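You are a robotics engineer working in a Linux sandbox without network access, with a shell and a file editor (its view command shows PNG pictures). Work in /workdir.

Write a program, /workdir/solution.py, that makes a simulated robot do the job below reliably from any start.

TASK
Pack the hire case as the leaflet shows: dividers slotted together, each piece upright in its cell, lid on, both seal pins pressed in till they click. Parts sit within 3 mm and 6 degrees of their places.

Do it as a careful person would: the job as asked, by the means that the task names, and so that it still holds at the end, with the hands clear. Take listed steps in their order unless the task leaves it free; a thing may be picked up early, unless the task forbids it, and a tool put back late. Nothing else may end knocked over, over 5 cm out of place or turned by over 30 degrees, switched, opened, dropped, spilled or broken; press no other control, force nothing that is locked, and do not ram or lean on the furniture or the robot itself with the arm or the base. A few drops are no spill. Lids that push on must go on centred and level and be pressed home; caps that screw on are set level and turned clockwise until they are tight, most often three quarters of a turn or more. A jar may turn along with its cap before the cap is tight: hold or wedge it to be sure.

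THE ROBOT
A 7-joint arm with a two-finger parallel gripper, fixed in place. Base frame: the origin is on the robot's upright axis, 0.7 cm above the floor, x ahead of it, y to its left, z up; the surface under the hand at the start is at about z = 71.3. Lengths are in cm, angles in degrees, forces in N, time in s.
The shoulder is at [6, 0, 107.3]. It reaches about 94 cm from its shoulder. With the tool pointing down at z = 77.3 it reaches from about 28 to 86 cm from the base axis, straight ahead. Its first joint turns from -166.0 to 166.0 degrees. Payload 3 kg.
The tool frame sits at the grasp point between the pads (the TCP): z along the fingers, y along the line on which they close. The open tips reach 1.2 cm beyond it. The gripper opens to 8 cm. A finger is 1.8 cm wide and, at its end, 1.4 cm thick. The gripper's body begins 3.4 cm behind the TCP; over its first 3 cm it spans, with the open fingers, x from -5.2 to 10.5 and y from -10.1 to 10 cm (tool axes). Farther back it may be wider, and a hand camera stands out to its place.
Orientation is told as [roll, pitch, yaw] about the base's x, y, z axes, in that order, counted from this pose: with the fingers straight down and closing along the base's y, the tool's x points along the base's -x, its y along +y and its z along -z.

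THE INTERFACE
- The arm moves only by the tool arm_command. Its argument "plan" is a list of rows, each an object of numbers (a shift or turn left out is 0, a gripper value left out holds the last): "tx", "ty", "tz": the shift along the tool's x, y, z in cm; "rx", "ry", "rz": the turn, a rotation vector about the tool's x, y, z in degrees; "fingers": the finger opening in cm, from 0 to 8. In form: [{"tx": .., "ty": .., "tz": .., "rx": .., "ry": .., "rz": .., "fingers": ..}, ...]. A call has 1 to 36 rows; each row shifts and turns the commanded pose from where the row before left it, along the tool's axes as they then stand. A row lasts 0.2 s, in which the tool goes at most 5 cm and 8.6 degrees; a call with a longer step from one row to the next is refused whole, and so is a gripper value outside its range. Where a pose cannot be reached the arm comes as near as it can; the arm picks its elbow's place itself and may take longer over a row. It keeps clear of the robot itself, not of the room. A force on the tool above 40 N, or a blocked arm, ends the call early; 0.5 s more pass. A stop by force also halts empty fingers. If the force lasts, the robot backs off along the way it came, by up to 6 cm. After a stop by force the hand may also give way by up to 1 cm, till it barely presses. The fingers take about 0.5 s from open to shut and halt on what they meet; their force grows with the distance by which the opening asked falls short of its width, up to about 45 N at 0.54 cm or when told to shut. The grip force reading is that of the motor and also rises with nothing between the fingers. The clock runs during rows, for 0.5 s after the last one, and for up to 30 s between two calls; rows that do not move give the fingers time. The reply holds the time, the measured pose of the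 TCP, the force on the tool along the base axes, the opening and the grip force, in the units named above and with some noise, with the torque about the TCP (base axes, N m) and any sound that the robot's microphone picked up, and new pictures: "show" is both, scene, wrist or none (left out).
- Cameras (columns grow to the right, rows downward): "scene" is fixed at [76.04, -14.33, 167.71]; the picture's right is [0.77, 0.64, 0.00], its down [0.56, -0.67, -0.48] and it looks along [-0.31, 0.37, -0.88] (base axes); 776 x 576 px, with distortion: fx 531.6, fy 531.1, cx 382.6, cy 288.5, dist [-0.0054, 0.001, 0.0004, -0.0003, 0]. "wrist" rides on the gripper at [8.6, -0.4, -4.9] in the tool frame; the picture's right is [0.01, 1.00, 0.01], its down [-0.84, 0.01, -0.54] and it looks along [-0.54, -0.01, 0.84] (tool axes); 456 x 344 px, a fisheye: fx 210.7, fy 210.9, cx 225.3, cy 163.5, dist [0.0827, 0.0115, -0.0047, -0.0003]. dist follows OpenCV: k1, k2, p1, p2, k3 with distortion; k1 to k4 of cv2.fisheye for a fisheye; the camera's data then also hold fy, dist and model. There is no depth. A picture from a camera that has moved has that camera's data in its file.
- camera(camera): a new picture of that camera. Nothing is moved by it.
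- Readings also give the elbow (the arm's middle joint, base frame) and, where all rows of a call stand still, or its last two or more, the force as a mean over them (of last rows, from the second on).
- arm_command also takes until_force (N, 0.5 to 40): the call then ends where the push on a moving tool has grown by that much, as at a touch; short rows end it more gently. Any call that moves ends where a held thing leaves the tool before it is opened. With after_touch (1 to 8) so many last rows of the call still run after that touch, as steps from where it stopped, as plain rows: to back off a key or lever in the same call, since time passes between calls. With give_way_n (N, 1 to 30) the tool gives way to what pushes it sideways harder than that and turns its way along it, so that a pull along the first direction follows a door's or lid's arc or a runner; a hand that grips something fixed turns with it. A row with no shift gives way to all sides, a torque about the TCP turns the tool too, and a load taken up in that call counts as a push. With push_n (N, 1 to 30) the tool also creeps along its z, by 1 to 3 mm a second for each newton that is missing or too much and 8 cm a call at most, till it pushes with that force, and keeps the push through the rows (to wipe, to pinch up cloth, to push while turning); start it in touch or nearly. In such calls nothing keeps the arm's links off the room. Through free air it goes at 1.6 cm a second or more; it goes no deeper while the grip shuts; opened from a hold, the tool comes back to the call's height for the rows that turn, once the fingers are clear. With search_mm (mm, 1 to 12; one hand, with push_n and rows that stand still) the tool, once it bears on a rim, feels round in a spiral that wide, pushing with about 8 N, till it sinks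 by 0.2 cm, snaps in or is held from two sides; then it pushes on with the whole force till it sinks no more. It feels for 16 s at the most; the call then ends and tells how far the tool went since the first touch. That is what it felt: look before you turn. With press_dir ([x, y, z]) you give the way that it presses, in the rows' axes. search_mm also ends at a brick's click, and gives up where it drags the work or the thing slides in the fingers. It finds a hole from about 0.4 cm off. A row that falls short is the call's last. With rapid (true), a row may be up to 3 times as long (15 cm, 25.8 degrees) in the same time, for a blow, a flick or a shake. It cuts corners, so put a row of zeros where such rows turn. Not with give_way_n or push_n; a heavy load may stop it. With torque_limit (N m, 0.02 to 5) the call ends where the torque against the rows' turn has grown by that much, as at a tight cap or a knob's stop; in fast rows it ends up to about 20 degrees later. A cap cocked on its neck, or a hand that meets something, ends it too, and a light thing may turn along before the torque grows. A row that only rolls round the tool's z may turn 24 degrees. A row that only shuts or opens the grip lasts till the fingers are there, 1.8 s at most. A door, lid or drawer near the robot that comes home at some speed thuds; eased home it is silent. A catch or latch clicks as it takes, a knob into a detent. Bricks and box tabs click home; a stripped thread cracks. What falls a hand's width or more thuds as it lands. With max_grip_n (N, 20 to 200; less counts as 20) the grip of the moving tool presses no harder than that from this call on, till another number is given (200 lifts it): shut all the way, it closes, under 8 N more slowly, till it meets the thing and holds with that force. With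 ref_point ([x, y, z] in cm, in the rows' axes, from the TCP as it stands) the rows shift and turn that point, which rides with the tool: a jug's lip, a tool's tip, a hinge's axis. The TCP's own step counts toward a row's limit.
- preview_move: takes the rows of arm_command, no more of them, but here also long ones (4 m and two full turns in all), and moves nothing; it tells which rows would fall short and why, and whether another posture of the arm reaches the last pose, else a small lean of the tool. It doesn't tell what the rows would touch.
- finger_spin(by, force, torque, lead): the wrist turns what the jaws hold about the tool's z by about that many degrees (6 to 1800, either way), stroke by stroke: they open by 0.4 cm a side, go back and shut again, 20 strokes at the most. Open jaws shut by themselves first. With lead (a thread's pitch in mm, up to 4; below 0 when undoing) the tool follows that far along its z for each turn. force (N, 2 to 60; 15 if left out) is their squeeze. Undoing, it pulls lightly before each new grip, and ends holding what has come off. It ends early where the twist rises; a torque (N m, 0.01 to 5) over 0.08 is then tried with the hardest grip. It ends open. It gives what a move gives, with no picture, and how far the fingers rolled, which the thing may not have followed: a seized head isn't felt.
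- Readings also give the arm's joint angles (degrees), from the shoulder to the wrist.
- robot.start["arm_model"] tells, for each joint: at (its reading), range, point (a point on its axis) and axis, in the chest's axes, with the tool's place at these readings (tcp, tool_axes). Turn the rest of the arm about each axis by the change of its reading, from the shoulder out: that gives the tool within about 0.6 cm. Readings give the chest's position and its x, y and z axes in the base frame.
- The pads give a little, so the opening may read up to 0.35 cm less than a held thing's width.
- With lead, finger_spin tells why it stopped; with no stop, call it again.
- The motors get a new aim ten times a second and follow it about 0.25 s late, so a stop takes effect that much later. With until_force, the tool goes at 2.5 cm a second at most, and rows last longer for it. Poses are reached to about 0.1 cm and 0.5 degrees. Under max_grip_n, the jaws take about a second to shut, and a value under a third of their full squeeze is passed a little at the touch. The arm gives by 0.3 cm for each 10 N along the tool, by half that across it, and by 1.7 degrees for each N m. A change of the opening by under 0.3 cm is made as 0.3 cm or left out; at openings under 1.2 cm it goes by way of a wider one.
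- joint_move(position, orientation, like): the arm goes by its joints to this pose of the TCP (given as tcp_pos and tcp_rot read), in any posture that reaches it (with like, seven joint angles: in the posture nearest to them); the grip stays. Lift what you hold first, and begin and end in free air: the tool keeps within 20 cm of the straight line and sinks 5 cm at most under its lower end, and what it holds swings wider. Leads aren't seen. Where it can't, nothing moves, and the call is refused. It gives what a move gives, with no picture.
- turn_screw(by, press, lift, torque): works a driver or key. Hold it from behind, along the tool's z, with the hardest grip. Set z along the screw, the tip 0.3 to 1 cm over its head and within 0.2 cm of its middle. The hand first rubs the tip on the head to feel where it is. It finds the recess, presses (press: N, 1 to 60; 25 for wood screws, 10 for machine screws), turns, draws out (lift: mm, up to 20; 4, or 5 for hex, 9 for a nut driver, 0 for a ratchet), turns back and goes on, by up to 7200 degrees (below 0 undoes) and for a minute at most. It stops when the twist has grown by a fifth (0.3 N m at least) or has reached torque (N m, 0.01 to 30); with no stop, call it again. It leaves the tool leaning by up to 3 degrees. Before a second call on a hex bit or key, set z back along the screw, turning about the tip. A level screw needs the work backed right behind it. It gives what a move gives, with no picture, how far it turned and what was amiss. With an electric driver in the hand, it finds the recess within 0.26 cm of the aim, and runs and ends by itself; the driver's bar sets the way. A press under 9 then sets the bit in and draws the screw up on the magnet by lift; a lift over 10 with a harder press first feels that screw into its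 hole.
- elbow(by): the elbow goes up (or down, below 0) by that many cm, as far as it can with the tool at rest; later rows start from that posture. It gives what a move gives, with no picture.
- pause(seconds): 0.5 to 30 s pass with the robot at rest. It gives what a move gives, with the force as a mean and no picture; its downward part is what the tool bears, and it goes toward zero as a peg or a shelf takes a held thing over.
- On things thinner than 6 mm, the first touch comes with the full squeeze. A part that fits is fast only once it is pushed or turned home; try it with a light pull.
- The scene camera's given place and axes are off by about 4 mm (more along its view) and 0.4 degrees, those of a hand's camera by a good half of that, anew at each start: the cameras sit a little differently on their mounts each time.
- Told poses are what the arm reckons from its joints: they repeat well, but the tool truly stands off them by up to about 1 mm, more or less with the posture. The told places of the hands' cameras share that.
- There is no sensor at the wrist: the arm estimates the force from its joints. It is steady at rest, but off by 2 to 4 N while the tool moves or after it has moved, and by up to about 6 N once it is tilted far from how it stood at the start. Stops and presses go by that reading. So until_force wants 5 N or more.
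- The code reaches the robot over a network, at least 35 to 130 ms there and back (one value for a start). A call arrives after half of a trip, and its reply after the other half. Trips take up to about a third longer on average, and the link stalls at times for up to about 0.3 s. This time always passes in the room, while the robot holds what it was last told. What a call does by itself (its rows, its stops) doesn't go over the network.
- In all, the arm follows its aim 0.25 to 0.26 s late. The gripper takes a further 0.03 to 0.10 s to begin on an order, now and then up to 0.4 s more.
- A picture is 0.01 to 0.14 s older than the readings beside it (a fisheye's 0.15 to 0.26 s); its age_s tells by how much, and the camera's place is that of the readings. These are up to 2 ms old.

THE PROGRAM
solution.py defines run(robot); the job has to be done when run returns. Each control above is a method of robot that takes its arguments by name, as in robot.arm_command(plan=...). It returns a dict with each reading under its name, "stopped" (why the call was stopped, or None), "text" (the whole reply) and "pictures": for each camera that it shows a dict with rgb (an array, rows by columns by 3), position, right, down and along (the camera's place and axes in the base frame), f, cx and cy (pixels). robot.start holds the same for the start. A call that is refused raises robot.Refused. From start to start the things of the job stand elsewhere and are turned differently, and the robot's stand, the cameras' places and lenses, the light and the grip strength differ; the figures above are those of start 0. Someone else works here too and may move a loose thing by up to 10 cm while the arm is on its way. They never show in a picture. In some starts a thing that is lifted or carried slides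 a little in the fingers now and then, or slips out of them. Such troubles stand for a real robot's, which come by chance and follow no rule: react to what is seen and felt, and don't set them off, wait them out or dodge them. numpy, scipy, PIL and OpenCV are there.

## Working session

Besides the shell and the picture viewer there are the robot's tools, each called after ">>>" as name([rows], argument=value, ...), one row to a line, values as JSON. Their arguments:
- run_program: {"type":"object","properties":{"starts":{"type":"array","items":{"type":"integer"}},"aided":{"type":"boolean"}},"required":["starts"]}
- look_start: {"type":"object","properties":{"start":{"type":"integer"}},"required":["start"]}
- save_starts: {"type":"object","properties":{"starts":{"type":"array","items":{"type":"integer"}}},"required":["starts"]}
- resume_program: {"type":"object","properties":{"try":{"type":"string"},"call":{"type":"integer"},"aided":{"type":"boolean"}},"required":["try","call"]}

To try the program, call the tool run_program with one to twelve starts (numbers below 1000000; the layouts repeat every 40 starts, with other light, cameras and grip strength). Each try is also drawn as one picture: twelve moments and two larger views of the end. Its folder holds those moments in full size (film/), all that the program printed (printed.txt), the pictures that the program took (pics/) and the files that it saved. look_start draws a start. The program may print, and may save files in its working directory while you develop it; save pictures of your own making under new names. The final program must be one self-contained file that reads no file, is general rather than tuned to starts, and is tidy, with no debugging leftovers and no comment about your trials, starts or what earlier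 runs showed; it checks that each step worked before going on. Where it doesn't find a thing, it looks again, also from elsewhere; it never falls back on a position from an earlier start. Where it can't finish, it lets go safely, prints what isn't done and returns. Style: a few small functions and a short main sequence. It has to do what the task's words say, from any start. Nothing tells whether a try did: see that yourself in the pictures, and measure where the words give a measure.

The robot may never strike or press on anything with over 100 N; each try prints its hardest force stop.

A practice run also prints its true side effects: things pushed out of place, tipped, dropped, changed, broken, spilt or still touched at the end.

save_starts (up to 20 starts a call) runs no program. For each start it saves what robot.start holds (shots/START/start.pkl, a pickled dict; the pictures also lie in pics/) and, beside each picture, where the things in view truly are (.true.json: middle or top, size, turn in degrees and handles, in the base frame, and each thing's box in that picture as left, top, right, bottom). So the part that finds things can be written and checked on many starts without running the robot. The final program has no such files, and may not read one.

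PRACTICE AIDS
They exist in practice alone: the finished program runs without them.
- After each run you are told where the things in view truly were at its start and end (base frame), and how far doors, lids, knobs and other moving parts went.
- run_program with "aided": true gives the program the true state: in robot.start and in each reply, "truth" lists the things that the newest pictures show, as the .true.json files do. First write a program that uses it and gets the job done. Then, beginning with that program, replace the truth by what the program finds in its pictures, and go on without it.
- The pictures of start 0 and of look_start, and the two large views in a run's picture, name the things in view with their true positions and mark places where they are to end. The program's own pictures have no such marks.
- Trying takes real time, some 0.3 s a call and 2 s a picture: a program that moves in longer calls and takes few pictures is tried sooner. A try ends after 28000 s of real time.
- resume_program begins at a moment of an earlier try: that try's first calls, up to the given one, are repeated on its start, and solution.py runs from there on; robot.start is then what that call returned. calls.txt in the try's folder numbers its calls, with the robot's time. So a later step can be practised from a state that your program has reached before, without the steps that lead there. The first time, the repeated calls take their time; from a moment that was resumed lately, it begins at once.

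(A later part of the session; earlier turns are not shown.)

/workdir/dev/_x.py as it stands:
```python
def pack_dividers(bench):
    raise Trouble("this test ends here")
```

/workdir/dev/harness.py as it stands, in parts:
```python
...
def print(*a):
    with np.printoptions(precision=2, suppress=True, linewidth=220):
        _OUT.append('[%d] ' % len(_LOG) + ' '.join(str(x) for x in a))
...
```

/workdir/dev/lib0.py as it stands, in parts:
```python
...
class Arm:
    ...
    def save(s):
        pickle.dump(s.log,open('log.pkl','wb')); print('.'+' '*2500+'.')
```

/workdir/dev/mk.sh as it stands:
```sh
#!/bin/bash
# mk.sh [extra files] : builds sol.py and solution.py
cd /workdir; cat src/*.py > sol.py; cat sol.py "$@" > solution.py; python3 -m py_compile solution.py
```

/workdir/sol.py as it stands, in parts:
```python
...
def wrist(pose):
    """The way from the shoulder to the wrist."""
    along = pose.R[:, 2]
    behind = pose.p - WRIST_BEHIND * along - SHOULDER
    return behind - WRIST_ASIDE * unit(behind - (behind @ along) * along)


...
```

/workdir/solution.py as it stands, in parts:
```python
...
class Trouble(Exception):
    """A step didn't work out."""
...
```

```bash
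cd /workdir && cat src/h_cups.py
```

```text
# ---------------------------------------------------------------- step 3: the pieces

CUP_PLACES = ([(VOTIVE, x, 0) for x in (-9, -3, 3, 9)] + [(SHOT, x, y) for y in (6, -6) for x in (-3, 3)]
              + [(POT, x, y) for y in (6, -6) for x in (-9, 9)])
PLAIN = 0.39        # the support from which there is no doubt about a cup
TABLE_SPOTS = ((-30, -15), (-8, -17), (14, -17), (36, -17), (36, 6), (16, 8), (-8, 8))
OUTER_SPOTS = ((8, 17), (30, 19), (48, 18), (48, 0), (47, -19), (24, -7))


def examine_cup(bench, hint):
    """The cup that close views make of a doubtful one, or None. A lying one is looked at from both ends as well."""
    kind, scale, middle = hint.kind, bench.scale, bench.ground(hint.pose([0, 0, 3 * on_its_side(hint.pose)]))
    views = [bench.look_at(middle + 2 * Z, 21, yaw, 25) for yaw in (-60, 45, 150)]
    cups = [fit_standing(views, kind, Pose(middle), bench.mat, scale)]
    if kind is SHOT:
        other_way = fit_glass(views, lambda steps: reverse(cups[0].pose, kind, scale).shifted(flat(steps)), scale)
        cups.append(replace(other_way, support=other_way.support - 0.04))
    spots = middle + grid(*[np.arange(-3, 3, 0.3)] * 2)
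    for lain in islice(tumbled_hints(views, kind, LYING, spots, scale), 1):
        cups.append(fit_lying(views, kind, lain.pose, scale))
    for leant in islice(tumbled_hints(views, kind, LEANING, spots, scale), kind is not SHOT):
        fit = refine(views, leant.pose, cup_model(kind, scale), (0.5, 0.5, 0.5, 8, 8), (6, 4, 3, 2))
        cups += [Cup(kind, fit.pose, fit.support - 0.05)] * bool(20 < lean(fit.pose) < 70)
    print("  examined", kind.name, bench.case.local(middle)[:2], round(lean(hint.pose)), round(hint.support, 2), [(round(lean(c.pose)), round(wrap(heading(c.pose.R[:, 2]) - bench.case.yaw)), round(float(c.support), 2)) for c in cups])  #D
    cups = [cup for cup in cups if cup.support > (0.28 if is_upright(cup.pose) else 0.38)]
    cup = max(cups, key=lambda cup: cup.support, default=None)
    if cup and on_its_side(cup.pose):
        ends = [Pose(cup.pose([0, 0, 3]), turn((heading(cup.pose.R[:, 2]) + yaw) * Z)) for yaw in (0, 180)]
        cup = fit_lying(views + [bench.look_along(end, 21, 42) for end in ends], kind, cup.pose, scale)
        print("  ends", bench.case.local(cup.pose.p), round(lean(cup.pose)), round(wrap(heading(cup.pose.R[:, 2]) - bench.case.yaw)), round(float(cup.support), 2))  #D
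        return cup if cup.support > 0.42 else None
    return cup


def is_over_case(bench, cup):
    x, y, z = bench.case.local(cup.pose([0, 0, 3]))
    return outside(x, y, bench.scale * RIM) < 1 or z > RIM[2]


def is_on_table(bench, cup):
    """Neither in the case nor one of the leaflet's drawings."""
    along, _, before = bench.leaflet.local(cup.pose([0, 0, 3]))
    return not is_over_case(bench, cup) and (before > 1 or abs(along) > LEAFLET_SIZE[0] / 2)


def collect_cups(bench, views):
    """Lists the loose cups, with doubtful and lying ones while some are missing. Returns the kinds that fall short."""
    scale, short = bench.scale, []
    spots = bench.case(grid(np.arange(-40, 56, 0.4), np.arange(-27, 28, 0.4), -0.2))
    upright, bench.cups = find_cups(views, spots, bench.mat, scale), []
    for kind in KINDS:
        missing = 4 - sum(packed is kind for packed, _, _ in bench.packed)
        lain = islice(tumbled_hints(views, kind, LYING, spots, scale), 12)
        hints = chain([cup for cup in upright if cup.kind is kind], lain)
        others = [cup for cup in upright if cup.kind is not kind and cup.support > PLAIN]
        while missing and (cup := next(hints, None)):
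            if is_on_table(bench, cup) and all(apart(cup.pose, other.pose) > 3.8 for other in others + bench.cups):
                if cup.support > PLAIN and is_upright(cup.pose) or (cup := examine_cup(bench, cup)):
                    bench.cups.append(cup)
                    missing -= cup.support > PLAIN
        short += [kind] * bool(missing)
    print("cups", [(c.kind.name[:2], *bench.case.local(c.pose.p)[:2].round(1).tolist(), round(lean(c.pose)), round(float(c.support), 2)) for c in bench.cups])  #D
    return short


def cup_in_cell(bench, kind, x, y):
    """Looks into a cell. Returns the cup of this kind that stands there, or None."""
    view = bench.look_at(bench.at(x, y, kind.height).p, 17, polar(bench.arm.aim)[3], 0)
    bench.track_case([view])
    cell = bench.at(x, y, FLOOR)
    guesses = [cell @ Pose(step) for step in chain([0 * X], ring(0.45, 0, 6)[1:], ring(0.9, 0, 8)[1:])]
    fit = best_fit([view], guesses, mouth_model(kind, bench.scale), (0.3, 0.3), (4, 3, 2))
    rim = edge_pixels(view, fit.pose(bench.scale * edges_along(ring(CUP_RADIUS, kind.height - 0.06), 0.2)))
    print("  seen", cell.local(fit.pose.p)[:2], round(fit.support, 2), round(alignment(view, *rim).mean(), 2))  #D
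    return Cup(kind, fit.pose) if fit.support + alignment(view, *rim).mean() > 1.1 else None


def case_views(bench):
    return [bench.look_at(bench.case([0, 0, 5]), 25, yaw, 18) for yaw in (-60, 45, 150)]


def glass_on_top(bench, views):
    """The clear glass that has come to stand on the case or on a packed piece, or None."""
    def news(poses):
        now, then = (cup_scores(pictures, SHOT, poses, bench.scale) for pictures in (views, bench.without_glass))
        return now - then.clip(0) / 2

    spots = [grid(np.arange(-16, 16, 0.3), np.arange(-10, 10, 0.3), z) for z in PERCHES]
    spots = bench.case(bench.scale * np.reshape(spots, (-1, 3)))
    scores = news(Pose(spots))
    cup = fit_glass(views, lambda steps: Pose(spots[scores.argmax()] + flat(steps)), bench.scale)
    print("  on top", bench.case.local(cup.pose.p), round(scores.max(), 2), round(cup.support, 2))  #D
    return cup if scores.max() > 0.33 else None


def perched_fits(bench, views, kind):
    """The plainest leaning cup and the plainest upright one over the case, other than the packed ones."""
    def is_loose(hint):
        return all(norm(hint.pose([0, 0, 3]) - bench.at(x, y, FLOOR + 3).p) > 4 for _, x, y in bench.packed)

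    spots = bench.case(grid(np.arange(-16, 16, 0.4), np.arange(-9, 9, 0.4)))
    for attitudes, tilt in ((PROPPED, 8), ([Pose(z * Z) for z in PERCHES], 0)):
        if hint := next(filter(is_loose, tumbled_hints(views, kind, attitudes, spots, bench.scale)), None):
            fit = refine(views, hint.pose, cup_model(kind, bench.scale), (0.5, 0.5, 0.5, tilt, tilt), (6, 4, 3, 2))
            print("  perched", bench.case.local(fit.pose([0, 0, 3])), round(lean(fit.pose)), round(hint.support, 2), round(fit.support, 2))  #D
            yield Cup(kind, fit.pose, hint.support + fit.support)


def perched_cup(bench, kind):
    """Looks round the case. Returns the cup of this kind that leans in a cell or sits on top of it, or None."""
    views, likeness, least = case_views(bench), kind, {VOTIVE: 0.76, POT: 1.15, SHOT: 0.52}[kind]
    if kind is SHOT:
        if cup := glass_on_top(bench, views):
            return cup
        views, likeness = list(map(with_blue_glass, views, bench.without_glass)), replace(POT, least=0.25)
    cups = [replace(cup, kind=kind) for cup in perched_fits(bench, views, likeness) if cup.support > least]
    return max(cups, key=lambda cup: cup.support, default=None)


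def search_case(bench, kind):
    """A cup of this kind that has fallen into or onto the case, or None."""
    cups = (cup_in_cell(bench, kind, *place[1:]) for place in CUP_PLACES if place not in bench.packed)
    return next(filter(None, cups), None) or perched_cup(bench, kind)


def survey_cups(bench):
    """Looks over the mat and, while cups are missing, round it and in the case."""
    views = []
    for spots in (TABLE_SPOTS, OUTER_SPOTS):
        views += [bench.look_at(bench.at(x, y).p, 27) for x, y in spots]
        if not (short := collect_cups(bench, views)):
            return
    bench.cups += [cup for kind in short if (cup := search_case(bench, kind))]


def survey_table(bench):
    survey_cups(bench)
    survey_pins(bench, 2)


def side_grip(x, z, yaw, pitch):
    """The tool's pose in the frame of a round thing on its side; at yaw 0 the pitch leans the hand towards +z."""
    return Pose(np.array([x, 0, z]), lying(X, 0).R.T @ hand(yaw, pitch))


def standing_grasps(cup, scale):
    """Grasps of the part that stands out of the case. A leaning hand reaches farther, most when it stays short."""
    lowest = scale * (RIM[2] - FLOOR) + 0.25
    for pitch, short in [(pitch, 0) for pitch in (0, 15, -15, 28, -28, 40)] + [(44, 0.4), (48, 0.8), (54, 1.3)]:
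        height = lowest + TIP * np.cos(np.radians(pitch)) + FINGER_WIDTH / 2 * np.sin(np.radians(abs(pitch)))
        height = max(height, scale * cup.kind.height + TIP - PAD_DEPTH)
        cost = abs(pitch) / 12 + 3 * short + DETOUR * (short > 1)
        for yaw, slack in product(range(0, 360, 15), (2.6, 1.0)):
            grip = Pose((height - short / 2) * Z + short * towards(yaw), hand(yaw, pitch))
            yield Grasp(cup.pose, grip, 2 * scale * CUP_RADIUS, slack, cost, cup)


def lying_grasps(cup, scale, in_the_open):
    """Grasps of a lying cup. A hand that leans far over its mouth can stand it up; any other can only move it."""
    righting = [(0, 52, 6), (180, -30, 6.5), (180, -20, 7.5)] * int(in_the_open)
    moving = [(yaw, pitch, DETOUR + abs(pitch) / 20) for yaw, pitch in product((0, 180), (0, 20, -15, 40, 55))]
    holds = [(scale * cup.kind.height - 1.8, CUP_RADIUS - 0.1, *way) for way in righting + moving]
    holds += [(1.4, cup.kind.belly, yaw, pitch, cost + 3) for yaw, pitch, cost in moving]
    for (along, radius, yaw, pitch, cost), slack in product(holds, (2.6, 1.0)):
        yield Grasp(cup.pose, side_grip(0.2, along, yaw, pitch), 2 * scale * radius, slack, cost, cup)


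def end_grasps(cup, scale):
    """Grasps of a lying cup by its foot and its rim, which get to one that has rolled away from the robot."""
    length = scale * cup.kind.height
    for yaw, pitch, short in product((90, 270), (0, 25, 40, 50), (1.8, 2.5)):
        grip = side_grip(0, length / 2, yaw, pitch) @ Pose(-short * Z)
        yield Grasp(cup.pose, grip, length, 1.6, DETOUR + 3 * short + pitch / 20, cup)


def leaning_grasps(cup, scale):
    """Grasps of a cup that leans in the case. The fingers get over its neighbours only close to its mouth."""
    holds = (0.2, 1.8, 0), (0.6, 0.9, 1), (0.9, 0.3, 4), (1.1, -0.1, 8)
    for (up, back, cost), (yaw, pitch), slack in product(holds, ((0, 54), (180, -45), (180, -30)), (1.8, 1.0)):
        grip = side_grip(up, scale * cup.kind.height - back, yaw, pitch)
        yield Grasp(cup.pose, grip, 2 * scale * CUP_RADIUS, slack, cost, cup)


def laying_grasps(cup, scale):
    """Grasps of a cup that is upside down, by which it can be laid on its side."""
    for yaw, slack in product(range(0, 360, 15), (2.6, 1.0)):
        frame = cup.pose.nudged([0, 0, 0, 0, 0, yaw])
        yield Grasp(frame, side_grip(0.2, 2.0, 0, -30), 2 * scale * (CUP_RADIUS - 0.1), slack, DETOUR, cup)


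def cup_grasps(bench, cup):
    """Which end of a lying cup is its foot is sure only where nothing hides that end."""
    if not on_its_side(cup.pose):
        return (standing_grasps if lean(cup.pose) < 90 else laying_grasps)(cup, bench.scale)
    if is_over_case(bench, cup):
        return leaning_grasps(cup, bench.scale)
    in_the_open = norm(bench.obstacles(but=cup) - cup.pose([0, 0, -1.5]) - 2 * Z).min() > 2
    return chain(lying_grasps(cup, bench.scale, in_the_open), end_grasps(cup, bench.scale))


def choose_cup(bench, kind):
    """The handiest grasp of a cup of this kind or, where there is no room for any, of the nearest other cup."""
    if not any(cup.kind is kind for cup in bench.cups):
        survey_table(bench)
    wanted = [cup for cup in bench.cups if cup.kind is kind]
    wanted = [cup for cup in wanted if is_over_case(bench, cup)] or wanted
    if not wanted:
        raise Trouble(f"no {kind.name} is to be seen")
    with suppress(NoRoom):
        return bench.choose([grasp for cup in wanted for grasp in cup_grasps(bench, cup)], 1.2)
    others = {cup: min(apart(cup.pose, one.pose) for one in wanted) for cup in bench.cups if cup not in wanted}
    return bench.choose([replace(grasp, cost=grasp.cost + distance / 2)
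                         for cup, distance in others.items() if distance < 16 for grasp in cup_grasps(bench, cup)], 1.2)


def pick_cup(bench, grasp):
    """Closes on a cup after a look whether it is still there, which one view can't tell of glass over the case."""
    kind, height = grasp.thing.kind, max(13, grasp.pose.p[2] + 7 - bench.mat.p[2])
    view = bench.look_from(bench.above(grasp.pose, height), fingers=grasp.opening)
    if kind is SHOT and is_over_case(bench, grasp.thing):
        fit = grasp.thing
    elif kind is SHOT and not on_its_side(grasp.frame):
        fit = fit_glass([view], lambda steps: grasp.frame.shifted(flat(steps)), bench.scale)
    else:
        level = (0, 0.3, 0.3) if on_its_side(grasp.frame) else (0.3, 0.3)
        fit = refine([view], grasp.frame, cup_model(kind, bench.scale), level, (5, 3, 2))
    print(kind.name, bench.case.local(grasp.frame.p), round(lean(grasp.frame)), "grasp", polar(grasp.pose)[[1, 3, 4, 5]].round(), grasp.slack, "relook", (fit.pose.p - grasp.frame.p)[:2], round(fit.support, 2))  #D
    if fit.support < 0.22 or norm(fit.pose.p - grasp.frame.p) > 0.7:
        raise Trouble(f"the {kind.name} has moved")
    bench.case_stirred |= is_over_case(bench, grasp.thing)
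    bench.take(replace(grasp, frame=fit.pose))
    if bench.arm.opening < grasp.width - 0.7:
        bench.release(grasp.slack)
        raise Trouble(f"the {kind.name} is held only by its edge")
    bench.cups.remove(grasp.thing)
    bench.draw_in(kind.height if on_its_side(grasp.frame) else CUP_RADIUS)


def take_cup(bench, kind):
    """Gets a cup of this kind into the hand, first standing it up or clearing the way where that is needed."""
    for _ in range(8):
        grasp = choose_cup(bench, kind)
        pick_cup(bench, grasp)
        upright, detour = is_upright(grasp.frame), grasp.cost >= DETOUR
        if grasp.thing.kind is kind and upright and not detour:
            return bench.lift()
        attitude = LYING[0] if detour and not upright else Pose(0 * Z)
        place = bench.put_aside(list(islice(cup_grasps(bench, replace(grasp.thing, pose=attitude)), 0, 6, 2)))
        cup = examine_cup(bench, replace(grasp.thing, pose=place))
        bench.cups = bench.cups + [cup] if cup else []
    raise Trouble(f"no {kind.name} can be made to stand ready")


def diagonal(bench, grasp, foot):
    """The grasp, moved to a cup in a cell and turned so that the fingers come between its neighbours."""
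    across = heading(grasp.grip.R[:, 1]) - bench.case.yaw
    frames = [Pose(foot + 0.5 * Z, turn((yaw - across) * Z)) for yaw in (45, 135, 225, 315)]
    best = bench.choose([replace(grasp, frame=frame, slack=1.2) for frame in frames], 1.0, -0.4)
    return replace(best, frame=Pose(foot, best.frame.R))


def bring_cup(bench, kind, x, y):
    take_cup(bench, kind)
    put = diagonal(bench, bench.held, bench.at(x, y, FLOOR).p)
    bench.go(bench.above(put.pose, 13), lowest=13)
    if bench.set_down(put.frame) > 2:
        raise Trouble(f"the {kind.name} doesn't go into its cell")
    bench.release()


def cup_is_in(bench, kind, x, y):
    """Looks into a cell and centres the cup that stands there."""
    for tolerance in (0.14, 0.16, 0.19, 0.23, 0.28):
        if not (cup := cup_in_cell(bench, kind, x, y)):
            return False
        bench.packed.add((kind, x, y))
        middle = bench.at(x, y, FLOOR).p
        if norm(cup.pose.p - middle) < tolerance:
            return True
        grasp = diagonal(bench, next(cup_grasps(bench, cup)), cup.pose.p)
        bench.go(grasp.pose.shifted(4 * Z), fingers=grasp.opening)
        bench.take(grasp)
        bench.set_down(Pose(middle, grasp.frame.R))
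        bench.release()
    raise Trouble(f"the {kind.name} doesn't stay in the middle of its cell")


def centre_cups(bench):
    for place in CUP_PLACES:
        with suppress(Trouble):
            cup_is_in(bench, *place)


def pack_cups(bench):
    survey_cups(bench)
    for place in CUP_PLACES:
        if place[0] is SHOT and not bench.without_glass:
            bench.without_glass = case_views(bench)
        persist(bench, bring_cup, cup_is_in, *place)
        secure_pins(bench)
    if bench.case_stirred:
        centre_cups(bench)
```

```bash
cd /workdir && wc -l runs/085_start312/calls.txt; sed -n 255,420p runs/085_start312/calls.txt | cut -c1-170
```

```text
484 runs/085_start312/calls.txt
255 840.2 s arm_command
256 841.8 s arm_command
257 843.4 s arm_command
258 848.5 s arm_command
259 850.7 s arm_command
260 854.6 s arm_command
261 857.2 s arm_command
262 859.9 s arm_command
263 862.6 s arm_command
264 865.0 s arm_command
265 867.5 s arm_command
266 870.2 s arm_command
267 878.4 s arm_command
268 881.4 s arm_command
269 886.9 s arm_command
270 887.8 s preview_move
271 892.5 s arm_command
272 895.3 s arm_command
273 897.3 s arm_command
274 901.3 s arm_command
275 903.3 s arm_command
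276 903.5 s preview_move
277 907.0 s arm_command
278 910.4 s arm_command
279 912.4 s arm_command
280 914.3 s arm_command
281 916.4 s arm_command
282 918.0 s arm_command
283 921.4 s arm_command
284 921.9 s preview_move
285 926.2 s arm_command
286 929.0 s arm_command
287 931.0 s arm_command
288 934.3 s arm_command
289 936.4 s arm_command
290 936.5 s preview_move
291 939.8 s arm_command
292 942.2 s arm_command
293 944.2 s arm_command
294 946.3 s arm_command
295 947.9 s arm_command
296 949.5 s arm_command
297 952.0 s arm_command
298 952.5 s preview_move
299 955.9 s arm_command
300 958.8 s arm_command
301 960.8 s arm_command
302 964.0 s arm_command
303 966.1 s arm_command
304 966.2 s preview_move
305 968.3 s arm_command
306 969.9 s arm_command
307 971.5 s arm_command
308 972.4 s arm_command
309 974.6 s arm_command
310 978.0 s arm_command
311 980.7 s arm_command
312 983.3 s arm_command
313 986.0 s arm_command
314 988.4 s arm_command
315 990.9 s arm_command
316 993.5 s arm_command
317 1001.3 s arm_command
318 1005.8 s arm_command
319 1010.2 s arm_command
320 1014.3 s arm_command
321 1021.1 s arm_command
322 1024.3 s arm_command
323 1027.4 s arm_command
324 1032.8 s arm_command
325 1039.5 s arm_command
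326 1042.2 s arm_command
327 1047.9 s arm_command
328 1053.8 s arm_command
329 1059.4 s arm_command
330 1060.1 s preview_move
331 1066.6 s arm_command
332 1069.6 s arm_command
333 1071.7 s arm_command
334 1074.9 s arm_command
335 1075.2 s preview_move
336 1076.4 s arm_command
337 1079.0 s arm_command
338 1081.1 s arm_command
339 1081.2 s preview_move
340 1087.7 s arm_command
341 1090.1 s arm_command
342 1092.2 s arm_command
343 1094.3 s arm_command
344 1095.7 s arm_command
345 1097.3 s arm_command
346 1100.0 s arm_command
347 1101.1 s arm_command
348 1102.9 s arm_command
349 1108.3 s arm_command
350 1111.0 s arm_command
351 1113.7 s arm_command
352 1116.3 s arm_command
353 1118.8 s arm_command
354 1121.2 s arm_command
355 1123.9 s arm_command
356 1131.7 s arm_command
357 1136.2 s arm_command
358 1140.7 s arm_command
359 1144.7 s arm_command
360 1151.5 s arm_command
361 1154.7 s arm_command
362 1157.7 s arm_command
363 1163.2 s arm_command
364 1169.9 s arm_command
365 1172.6 s arm_command
366 1178.4 s arm_command
367 1184.5 s arm_command
368 1190.4 s arm_command
369 1191.8 s arm_command
370 1194.6 s arm_command
371 1198.8 s arm_command
372 1201.5 s arm_command
373 1204.1 s arm_command
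374 1206.8 s arm_command
375 1209.2 s arm_command
376 1211.7 s arm_command
377 1214.3 s arm_command
378 1222.5 s arm_command
379 1226.9 s arm_command
380 1231.4 s arm_command
381 1235.5 s arm_command
382 1242.3 s arm_command
383 1245.5 s arm_command
384 1248.6 s arm_command
385 1254.0 s arm_command
386 1260.7 s arm_command
387 1263.4 s arm_command
388 1269.0 s arm_command
389 1274.9 s arm_command
390 1280.6 s arm_command
391 1282.0 s arm_command
392 1284.8 s arm_command
393 1289.0 s arm_command
394 1291.7 s arm_command
395 1294.3 s arm_command
396 1297.0 s arm_command
397 1299.4 s arm_command
398 1301.9 s arm_command
399 1304.5 s arm_command
400 1312.4 s arm_command
401 1316.9 s arm_command
402 1321.3 s arm_command
403 1325.4 s arm_command
404 1332.3 s arm_command
405 1336.2 s arm_command
406 1340.0 s arm_command
407 1345.5 s arm_command
408 1352.2 s arm_command
409 1354.8 s arm_command
410 1360.5 s arm_command
411 1366.3 s arm_command
412 1372.0 s arm_command
413 1373.5 s arm_command
414 1376.3 s arm_command
415 1380.5 s arm_command
416 1383.1 s arm_command
417 1385.8 s arm_command
418 1388.4 s arm_command
419 1390.8 s arm_command
420 1393.3 s arm_command
```

```bash
cd /workdir; python3 - <<'E'
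import glob,os,json
from PIL import Image, ImageDraw
fs=sorted(glob.glob('runs/085_start312/pics/*wrist.png'))
ns=[int(os.path.basename(f)[:3]) for f in fs]
print([n for n in ns if 300<n<400])
print(open(fs[-1].replace('.png','.json')).read()[:400])
sel=[f for f,n in zip(fs,ns) if 318<n<392][:35]
W=Image.new('RGB',(7*250,5*188))
for i,f in enumerate(sel):
    c=Image.open(f).convert('RGB').resize((250,188),Image.LANCZOS)
    ImageDraw.Draw(c).text((5,5),os.path.basename(f)[:3],fill=(255,0,0))
    W.paste(c,((i%7)*250,(i//7)*188))
W.save('/tmp/s.png')
E
```

```text
[307, 308, 309, 310, 311, 312, 313, 314, 315, 316, 317, 318, 321, 333, 335, 348, 350, 360, 361, 362, 363, 364, 366, 367, 368, 369, 370, 371, 372, 373, 374, 375, 376, 377, 379, 380, 381, 382, 384]
{"position": [56.94, 45.35, 95.49], "right": [-0.609, -0.7925, -0.0332], "down": [-0.7921, 0.6054, 0.0782], "along": [-0.0419, 0.074, -0.9964], "f": 195.3, "cx": 219.7, "cy": 162.7, "fy": 195.4, "dist": [0.0777, 0.0095, -0.0061, 0.0], "model": "fisheye", "age_s": 0.207}
```

View /tmp/s.png

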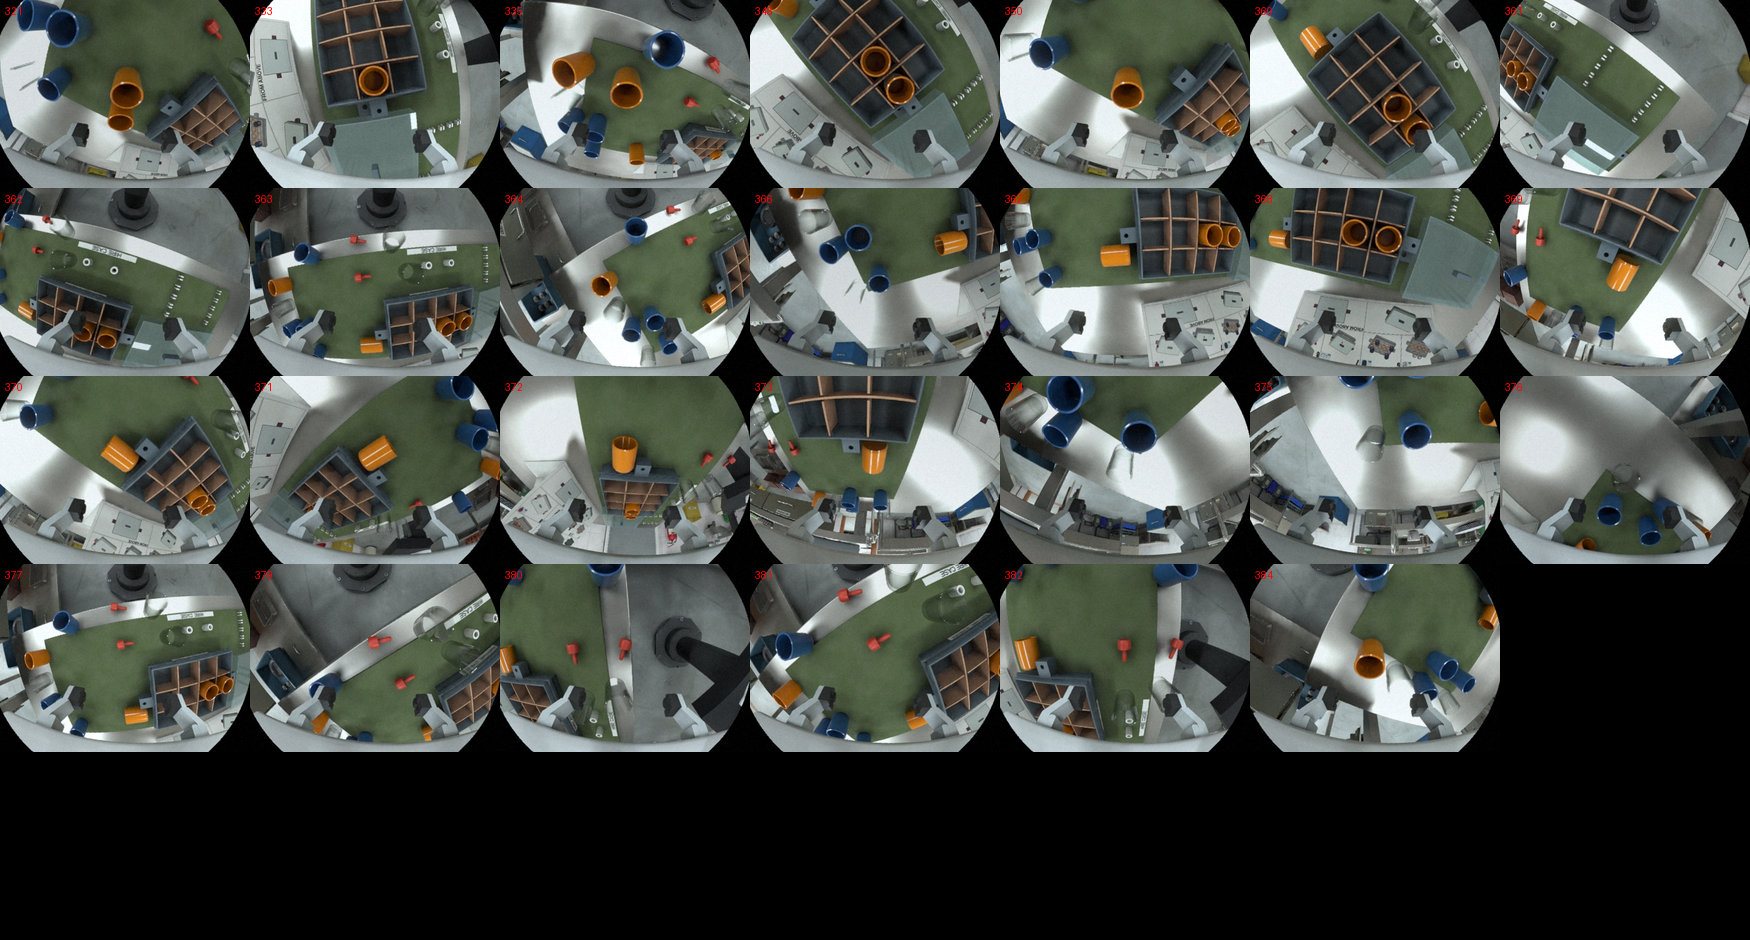

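```bash
cd /workdir && cat src/e_bench.py; wc dev/harness.py dev/offbench.py dev/td.py
```

```text
# ---------------------------------------------------------------- keeping clear of things

TRAVEL_HEIGHT = 15.0
DETOUR = 20.0       # the cost of a grasp that only serves to move a thing to where it can be taken

# In the mat's frame: the middle of its clips for the dividers, its two tubes, and a fence past the table's ends.
STORE = np.array([-27.6, -9.9, 0.0])
TUBES = np.vstack([ring(0.85, z, 16) + [x, -12.0, 0] for x in (-3.03, 3.73) for z in (0.6, 1.2, 1.8, 2.45)])
FENCE = np.array([(side * x, y, z) for side, x, y, z in
                  product((1, -1), range(57, 79, 3), range(-36, 45, 3), range(1, 20, 3)) if x == 57 or z == 19])


@dataclass
class Grasp:
    frame: Pose         # the thing's pose
    grip: Pose          # the tool's pose in that frame
    width: float
    slack: float        # by how much the fingers open wider
    cost: float = 0.0
    thing: object = None

    @property
    def pose(self):
        return self.frame @ self.grip

    @property
    def opening(self):
        return self.width + self.slack


def hand_boxes(opening):
    """The hand as boxes in the tool's frame, by their ranges in x, y and z; the fingers' come first."""
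    inner = opening / 2
    finger = [(0.9, FINGER_THICKNESS, (-0.5, TIP)), (1.0, 1.8, (-1.2, -0.5)),
              (1.1, 2.3, (-2, -1.2)), (1.1, 2.7, (-3.7, -2))]
    boxes = [[(-half, half), sorted([side * inner, side * (inner + thick)]), zs]
             for half, thick, zs in finger for side in (-1, 1)]
    return np.array(boxes + [[(-2.2, 2.2), (-10.1, 10.1), (-5, -3.6)], [(-3.2, 3.2), (-10.1, 10.1), (-11, -5)],
                             [(-5.3, 11.4), (-2.5, 2.5), (-11, -5.1)], [(-5.5, 5.5), (-5.5, 5.5), (-28, -11)]])


def wrist_gap(pose, cloud, ground):
    """How far the wrist and the forearm's end beside it stay off the points and the ground, wherever the elbow is."""
    along, centres = pose.R[:, 2], []
    for aside in (-18, 18):
        axle = unit(np.cross(forearm(pose, aside)[:, 0], along))
        joint = pose.p - WRIST_BEHIND * along - WRIST_ASIDE * np.cross(along, axle)
        centres += [joint, joint + 11.5 * axle]
    return min(norm(cloud - centre).min(initial=centre[2] - ground) - 5.5 for centre in centres)


def gaps(pose, opening, cloud, ground):
    """How far each finger and the hand's body, which is given extra room, stay off the points and the ground."""
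    boxes = hand_boxes(opening)
    points = pose.local(cloud[norm(cloud - pose([0, 0, -8])) < 23])
    out = np.abs(points[:, None] - boxes.mean(2)) - np.ptp(boxes, axis=2) / 2
    lowest = pose.p[2] + np.sum(np.min(boxes * pose.R[2, :, None], 2), 1)
    free = np.minimum(np.min(norm(out.clip(0)) + out.max(2).clip(None, 0), 0, initial=9.0), 4 * (lowest - ground))
    return np.array([free[:8:2].min(), free[1:8:2].min(), min(free[8:].min() - 0.3, wrist_gap(pose, cloud, ground))])


def block_cloud(x, y, z, rows=1.25):
    """Points on the sides and the top of a block that stands round the origin."""
    xs, ys = (np.linspace(-half, half, int(half / 0.3) + 2) for half in (x, y))
    top = grid(xs, ys, z)
    border = np.vstack([top[0], top[-1], top[:, 0], top[:, -1]])
    return np.vstack([top[::2, ::2].reshape(-1, 3)] + [border - drop * Z for drop in np.arange(0, z, rows)])


def cup_cloud(cup, scale):
    height = cup.kind.height
    rings = [ring(CUP_RADIUS, z, 24) for z in np.linspace(0.5, height, 5)] + [ring(1.0, height, 6)]
    return cup.pose(scale * np.vstack(rings))


class Bench:
    """What is known of the things on the table, and the moves that keep clear of them."""

    def __init__(self, robot):
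        self.arm = Arm(robot)
        self.scale = 1.0
        self.mat = self.case = self.leaflet = self.lid = None
        self.dividers, self.cups, self.pins = [], [], []        # the loose ones
        self.packed = set()                     # the kinds and cells of the cups in the case
        self.without_glass = []                 # views of the case before clear glass has come near it
        self.case_stirred = False               # whether a fallen cup was fetched from among the packed ones
        self.held = None                        # the grasp of what is in the hand
        self.tried = []                         # the places and tool poses chosen since the last part was packed
        self.last_trouble = "a part isn't seen in its place"

    @property
    def store(self):
        return self.mat @ Pose(self.scale * STORE)

    def obstacles(self, but=None):
        scale = self.scale
        parts = [self.store(scale * (block_cloud(0.5, 5.8, CLIP_HEIGHT) + x * X)) for x in (CLIP_X, -CLIP_X)]
        parts += [self.mat(FENCE), self.mat(scale * TUBES)]
        parts += [pin(solid) for pin in self.pins for solid in pin_solids(scale)]
        if self.case:
            parts += [self.case(scale * block_cloud(*size)) for size in (RIM, LEDGE, LUG)]
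        if self.lid:
            parts += [self.lid(scale * block_cloud(*size)) for size in (LID, HANDLE, (*LUG[:2], TAB_THICKNESS))]
        if self.leaflet:
            width, height = LEAFLET_SIZE
            parts += [self.leaflet(grid(np.arange(-1.5, width + 2) - width / 2, np.arange(height), 0.3).reshape(-1, 3))]
        parts += [d.pose(scale * block_cloud(d.length / 2, WALL / 2, DIVIDER_HEIGHT, 0.32 if d.fallen else 1.25))
                  for d in self.dividers if d is not but]
        cups = self.cups + [Cup(kind, self.at(x, y, FLOOR)) for kind, x, y in self.packed]
        return np.vstack(parts + [cup_cloud(cup, scale) for cup in cups if cup is not but])

    def ground(self, point, margin=0.0):
        """The point below this one on the lid or the mat, both widened by the margin, or on the table."""
        if self.lid:
            (x, y, z), size = self.lid.local(point), self.scale * LID
            if outside(x, y, size) < margin and z > size[2] - 0.5:
                return self.lid([x, y, size[2]])
        return on_ground(point, self.mat, self.scale, margin)

    def at(self, x, y, z=0.0, yaw=0.0):
        """A pose that is given in the case's frame and in nominal lengths."""
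        return self.case.nudged([*self.scale * np.array([x, y, z]), 0, 0, yaw])

    def route(self, pose, lowest=TRAVEL_HEIGHT):
        """The lowest way to the pose on which the hand stays clear."""
        cloud = self.obstacles()
        cloud = cloud[cloud[:, 2] > self.mat.p[2] + lowest - 7]
        for height in self.mat.p[2] + lowest + np.array([0, 5, 10, 16]):
            poses = self.arm.route(pose, height)
            if all(gaps(step, 8, cloud, 0).min() > 1 for step in poses if step.p[2] > height - 0.1):
                break
        return poses

    def unwind(self):
        """Takes the hand up into the open, as far as the joints allow, and gives the arm its usual posture there."""
        in_the_open = from_polar([outward(self.mat.p), 42, self.mat.p[2] + 35, 0, 0, 0])
        for _ in range(6):
            before = self.arm.pose
            with suppress(OutOfReach):
                self.arm.follow(self.arm.route(in_the_open, self.mat.p[2] + 26))
                break
            if norm(before.step_to(self.arm.pose)) < 0.3:
                break
        self.arm.unwind(in_the_open)
        print("  unwound", self.arm.reply["joint angles"])  #D

    def go(self, pose, fingers=None, lowest=TRAVEL_HEIGHT, show="none"):
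        rest = [pose] * 2 * (show != "none")
        try:
            self.arm.follow(self.route(pose, lowest) + rest, fingers, show)
        except OutOfReach:
            self.unwind()
            self.arm.follow(self.route(pose, lowest) + rest, fingers, show)

    def look_from(self, pose, fingers=None):
        if self.arm.is_wound_up(pose) and not self.held:
            self.unwind()
        self.go(pose, fingers, show="wrist")
        self.arm.trim()
        return self.arm.view()

    def look_at(self, target, distance, yaw=0, slant=4):
        """A view of the target, with the fingers out of the way; the yaw counts from the arm's heading."""
        cloud, fingers = self.obstacles(), None if self.held else 8
        for pose in self.arm.vantages(target, distance, yaw, slant):
            if strain(pose) < 1.2 and gaps(pose, 8, cloud, self.mat.p[2] + 7).min() > 2:
                return self.look_from(pose, fingers)
        return self.look_from(at_ease(Pose(target + 28 * Z, hand(outward(target)))), fingers)

    def look_along(self, frame, distance, slant=4, period=360):
        """A view of a frame's origin with the camera facing along its x or, with a period of 180, against it."""
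        middle = np.mean(YAW_RANGE)
        return self.look_at(frame.p, distance, wrap(frame.yaw - outward(frame.p) - middle, period) + middle, slant)

    def free_spots(self, cloud):
        """Level frames on the mat with room round them, turned every way, and how unhandy each is."""
        for spot in self.mat(self.scale * grid(np.arange(-28, 37, 4), np.arange(-11, 12, 3.6))).reshape(-1, 3):
            room = norm(flat(cloud - spot)).min()
            for yaw in range(0, 360 * (room > 4), 30):
                yield Pose(spot, turn(yaw * Z) @ self.mat.R), 10 / room + abs(norm(flat(spot - SHOULDER)) - 48) / 15

    def choose(self, grasps, room, least=0.05, but=None):
        """The cheapest grasp in reach with the least gap round the hand; less than room counts against it."""
        def effort(grasp):
            pose = grasp.pose
            earlier = [old for place, old in self.tried if norm(place - grasp.frame.p) < 1]
            repeats = sum(norm(pose.p - old.p) + 3 * np.abs(pose.R - old.R).max() < 1 for old in earlier)
            return grasp.cost + strain(pose) + 6 * len(earlier) + 4 * repeats ** 2

        cloud, rated = self.obstacles(but), []
        for cost, grasp in sorted(((effort(grasp), grasp) for grasp in grasps), key=lambda pair: pair[0]):
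            if cost == np.inf or len(rated) >= 12 and cost > rated[11][0]:
                break
            tips = grasp.pose([[0, side * (grasp.opening + FINGER_THICKNESS) / 2, TIP] for side in (1, -1)])
            free = gaps(grasp.pose, grasp.opening, cloud, max(self.ground(tip, 1.3)[2] for tip in tips))
            if free[:2].min() > least and free[2] > 0.05:
                cost += 3 * np.sum(np.maximum(1 - free / room, 0) ** 2)
                rated = sorted(rated + [(cost, grasp)], key=lambda pair: pair[0])
        for _, grasp in rated[:12]:
            if self.arm.can_follow(self.route(grasp.pose)):
                self.tried.append((grasp.frame.p, grasp.pose))
                return grasp
        raise NoRoom("the hand has no room")

    def above(self, pose, height=TRAVEL_HEIGHT):
        return at_ease(pose.shifted((self.mat.p[2] + height - pose.p[2]) * Z))

    def lower(self, pose):
        """Feels its way down to the pose, making up for the arm's lag on the last stretch."""
        arm = self.arm
        if not arm.feel(pose.shifted(2 * Z)):
            return False
        return arm.feel(pose.shifted(0.7 * flat(arm.aim.p - arm.pose.p)), step=0.3)

    def reach(self, pose):
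        if not self.lower(pose) and self.arm.pose.p[2] > pose.p[2] + 0.35:
            raise Trouble("something is in the hand's way")

    def skim(self, depth):
        """Goes deeper, but stays just clear of what the fingertips meet."""
        if depth > 0 and self.arm.sink(depth):
            self.arm.shift(0.17 * Z)

    def take(self, grasp):
        """Goes down on a thing from above and closes on it."""
        self.reach(grasp.pose)
        self.close(grasp)

    def close(self, grasp):
        """Closes on a thing. Where the fingers meet anything else, the hand gives way and lets go at once."""
        arm, self.held = self.arm, grasp
        with suppress(Trouble):
            arm.close_on(grasp.width)
        if arm.reply["stopped"] or not self.holding() or arm.opening > 1.1 * grasp.width + 0.15:
            print("  missed", arm.opening, arm.reply["stopped"], arm.force)  #D
            arm.shift(arm.pose.p - arm.aim.p)
            self.release(grasp.slack)
            raise Trouble("the fingers missed")
        error = grasp.pose.inverse() @ arm.pose
        kept = Pose(error.p * [1, 0, 1], turn(turn_vector(error.R) * Y))    # the pads square up the rest
        self.held = replace(grasp, grip=grasp.grip @ kept)

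    def draw_in(self, size):
        """Brings a thing that was taken at the mat's edge in over the mat, as far as there is room, and rights it."""
        frame, cloud = self.held.frame, self.obstacles()
        if not -1.8 < past_mat(frame.p, self.mat, self.scale) < 4.5:
            return
        axes = turn(swing(frame.R[:, 2], Z) * is_upright(frame)) @ frame.R
        steps = [step for step in grid(*[np.arange(-6, 7)] * 2, MAT_THICKNESS).reshape(-1, 3)
                 if all(norm(flat(cloud - frame.p - share * step)).min() > size + 0.4 for share in (0.4, 0.7, 1))]
        costs = [max(past_mat(frame.p + step, self.mat, self.scale) + 2.2, 0) + norm(step) / 5 for step in steps]
        with suppress(NoRoom):
            self.held = self.choose([replace(self.held, frame=Pose(frame.p + step, axes), cost=cost)
                                     for step, cost in zip(steps, costs)], 1.0)
            print("  drawn in", self.case.R.T @ (self.held.frame.p - frame.p))  #D
            self.arm.feel(self.arm.aim.shifted(1.4 * Z))
            self.arm.feel(self.held.pose.shifted(0.8 * Z))

    def lift(self):
        """Raises what was taken, but lets go of it where it is caught on something."""
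        if not self.arm.feel(within_reach(self.arm.aim.shifted(3 * Z)), 13):
            self.release(self.held.slack)
            raise Trouble("a part is caught")

    def holding(self):
        return self.arm.opening > squeeze(self.held.width) + 0.1 and "left the tool" not in self.arm.reply["text"]

    def load(self):
        """The pose of the thing in the hand."""
        return self.arm.pose @ self.held.grip.inverse()

    def set_down(self, place, gap=0.4, force=6, beyond=0.8):
        """Lowers the thing in the hand until it rests. Returns how far over its place that is."""
        if self.lower((place @ self.held.grip).shifted(gap * Z)):
            self.arm.sink(gap + beyond, force, 0.15)
        print("  down", place.local(self.load().p), turn_vector(place.R.T @ self.load().R), self.arm.opening)  #D
        return self.load().p[2] - place.p[2]

    def seat(self, place, tolerance):
        """Lowers the thing in the hand into a close fit, trying a little to each side. Returns whether it went in."""
        for aside in (0 * X, X, -X, Y, -Y, X + Y, X - Y, Y - X, -X - Y):
            if self.set_down(place @ Pose(0.2 * aside), gap=1.6, force=12, beyond=0.2) < tolerance:
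                return True
            self.arm.shift(1.5 * Z)
        return False

    def release(self, slack=1.2):
        width, self.held = max(self.held.width, self.arm.opening), None
        self.arm.grip(width + min(slack, 0.4), width + slack)
        self.arm.shift(3 * Z)

    def put_back(self):
        """Rests the thing in the hand at its grasp's frame."""
        self.go(self.above(self.held.pose, 12))
        self.set_down(self.held.frame, 1.2)

    def regrip(self):
        """Takes the thing in the hand afresh, in case it has slid or turned in the fingers."""
        self.put_back()
        self.arm.grip(self.held.width + 0.5)
        self.arm.feel(self.held.pose, step=0.3)
        self.close(self.held)
        self.lift()

    def let_go(self):
        """Puts down what is still in the hand, and raises the hand."""
        if self.held and self.holding() and norm(self.arm.pose.p - self.held.pose.p) > 0.5:
            self.put_back()
        if self.held:
            self.release(self.held.slack)
        self.go(self.above(self.arm.aim, max(TRAVEL_HEIGHT, self.arm.aim.p[2] - self.mat.p[2])))

    def put_aside(self, then):
        """Sets the thing in the hand down where there is room for one of the next grasps, in their frame's attitude."""
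        def hindrance(pose):
            return min(strain(pose), 10) + 10 * (gaps(pose, held.opening, cloud, self.mat.p[2])[2] < 0.1)

        held, cloud = replace(self.held, slack=1.6), self.obstacles()
        places = [(spot @ then[0].frame, cost) for spot, cost in self.free_spots(cloud)]
        places = [(at, cost + hindrance(at @ held.grip)) for at, cost in places]
        grasps = [replace(grasp, frame=at, cost=grasp.cost + cost) for at, cost in places for grasp in then]
        place = self.choose(grasps, 2).frame
        self.tried.pop()
        turns = {by: Pose(place.p, turn(by * Z) @ place.R) for by in range(-180, 180, 15)}
        self.held = self.choose([replace(held, frame=at, cost=abs(by) / 15) for by, at in turns.items()], 0.1, -1)
        print("  aside", self.case.local(self.held.frame.p), polar(self.held.pose).round())  #D
        place = self.held.frame
        self.lift()
        self.let_go()
        return place

    def press(self, spot, proud, force):
        """Presses a thing that stands proud down to the spot with shut fingers. Returns what is left, and any sound."""
        arm = self.arm
        home = min((spot @ Pose(TIP * Z, hand(yaw)) for yaw in (0, 180)), key=strain)
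        self.go(home.shifted((proud + 4) * Z), fingers=0)
        self.lower(home.shifted((proud + 0.6) * Z))
        arm.sink(proud + 2, force, 0.15)
        left, sound = arm.pose.p[2] - home.p[2], str(arm.reply.get("heard"))
        print("  pressed", home.local(arm.pose.p), sound)  #D
        arm.shift(4 * Z)
        return left, sound

    def track_case(self, views):
        """Updates the case's pose; where the views don't show it at its place, looks for it from higher up."""
        model = case_model(self.scale)
        fit = refine(views, self.case, model, (0.3, 0.3, 0, 0, 0, 1), (5, 3, 2))
        if norm(fit.pose.p - self.case.p) > 0.12 or fit.support < 0.6: print("  track", self.case.local(fit.pose.p), round(fit.pose.yaw - self.case.yaw, 2), round(fit.support, 2))  #D
        if fit.support < 0.55:
            views = [self.look_at(self.case.p, 36), self.look_at(self.case.p, 28, 90)]
            fit = best_fit(views, [self.case, spot_case(views, self.case)], model, (1, 1, 0, 0, 0, 3), (8, 5, 3, 2))
            print("  track again", self.case.local(fit.pose.p), round(fit.pose.yaw - self.case.yaw, 2), round(fit.support, 2))  #D
        if fit.support < 0.4:
            raise Trouble("the case isn't to be seen")
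        self.case = fit.pose
  32  168 1409 dev/harness.py
  16   56  988 dev/offbench.py
  22   97 1279 dev/td.py
  70  321 3676 total
```

```bash
cd /workdir && cat > dev/_x.py <<'E'

def pack_dividers(bench):
    raise Trouble("this test ends here")
E
cat dev/harness.py; dev/mk.sh dev/_x.py dev/harness.py
```

```text
# ---- dev harness
import pickle as _pk, traceback as _tb, sys as _sys, time as _time, builtins as _b
_LOG = []; _OUT = []; LIMIT = globals().get("LIMIT", 1500)
def print(*a):
    with np.printoptions(precision=2, suppress=True, linewidth=220):
        _OUT.append('[%d] ' % len(_LOG) + ' '.join(str(x) for x in a))
def _slim(o):
    o = dict(o); o['pictures'] = {k: {a: b for a, b in p.items() if a != 'rgb'} for k, p in (o.get('pictures') or {}).items()}
    return o
class _Spy:
    def __init__(s, r):
        s._r = r; s.start = r.start; s.Refused = r.Refused; _LOG.append(('start', {}, _slim(r.start), ''))
    def __getattr__(s, name):
        def call(**kw):
            if len(_LOG) > LIMIT: raise RuntimeError("call limit")
            o = getattr(s._r, name)(**kw)
            st = [f.name for f in _tb.extract_stack()]; st = st[st.index('run') + 2:-1]
            _LOG.append((name, kw, _slim(o), '/'.join(st)))
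            return o
        return call
_run = run
def run(robot):
    t0 = _time.process_time()
    try:
        _run(_Spy(robot))
    except Exception:
        _OUT.append(_tb.format_exc()); _b.print(_OUT[-1][-500:])
    finally:
        _OUT.append('cpu %.0f calls %d pics %d' % (_time.process_time() - t0, len(_LOG), sum(len(l[2]['pictures']) for l in _LOG)))
        _pk.dump(_LOG, open('log.pkl', 'wb')); open('out.txt', 'w').write('\n'.join(_OUT) + '\n'); _b.print(_OUT[-1])
```

>>> run_program(starts=[312], aided=true)

```text
start 312: the program ran to its end; ended at 193 s after 45 calls; force stops 0; side effects: none; picture: runs/086_start312/film.png
truly, at the start (base frame, cm): long divider middle [19.7, 64.4, 74.6], turned 136.0 degrees; long divider middle [21.6, 66.4, 74.6], turned 136.0 degrees; short divider middle [14.3, 58.7, 74.6], turned 136.0 degrees; short divider middle [15.0, 61.9, 74.6], turned 130.0 degrees; short divider middle [19.2, 61.8, 74.6], turned 133.0 degrees; shot glass middle [41.2, 28.6, 75.4], turned -147.0 degrees; shot glass middle [74.7, 15.1, 75.3], turned -92.0 degrees; shot glass middle [44.1, 36.0, 75.7], turned -155.0 degrees; shot glass middle [87.7, 29.2, 75.4], turned -144.0 degrees; votive glass middle [70.4, 41.1, 75.6], turned 102.0 degrees; votive glass middle [69.2, 10.9, 75.4], turned 140.0 degrees; votive glass middle [59.1, 23.7, 75.6], turned -170.0 degrees; votive glass middle [68.3, 35.5, 75.6], turned 68.0 degrees; sauce pot middle [79.0, 20.9, 75.2], turned -52.0 degrees; sauce pot middle [56.1, 14.0, 75.2], turned 35.0 degrees; sauce pot middle [74.2, 24.7, 75.5], turned -53.0 degrees
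truly, at the end (base frame, cm): long divider middle [19.7, 64.4, 74.6], turned 136.0 degrees; long divider middle [21.6, 66.4, 74.6], turned 136.0 degrees; short divider middle [14.3, 58.7, 74.6], turned 136.0 degrees; short divider middle [15.0, 61.9, 74.6], turned 130.0 degrees; short divider middle [19.2, 61.8, 74.6], turned 133.0 degrees; shot glass middle [41.2, 28.6, 75.4], turned -147.0 degrees; shot glass middle [74.7, 15.1, 75.3], turned -92.0 degrees; shot glass middle [44.1, 36.0, 75.7], turned -155.0 degrees; shot glass middle [87.7, 29.2, 75.4], turned -144.0 degrees; votive glass middle [70.4, 41.1, 75.6], turned 102.0 degrees; votive glass middle [69.2, 10.9, 75.4], turned 140.0 degrees; votive glass middle [59.1, 23.7, 75.6], turned -170.0 degrees; votive glass middle [68.3, 35.5, 75.6], turned 68.0 degrees; sauce pot middle [79.0, 20.9, 75.2], turned -52.0 degrees; sauce pot middle [56.1, 14.0, 75.2], turned 35.0 degrees; sauce pot middle [74.2, 24.7, 75.5], turned -53.0 degrees
cpu 11 calls 46 pics 40
```

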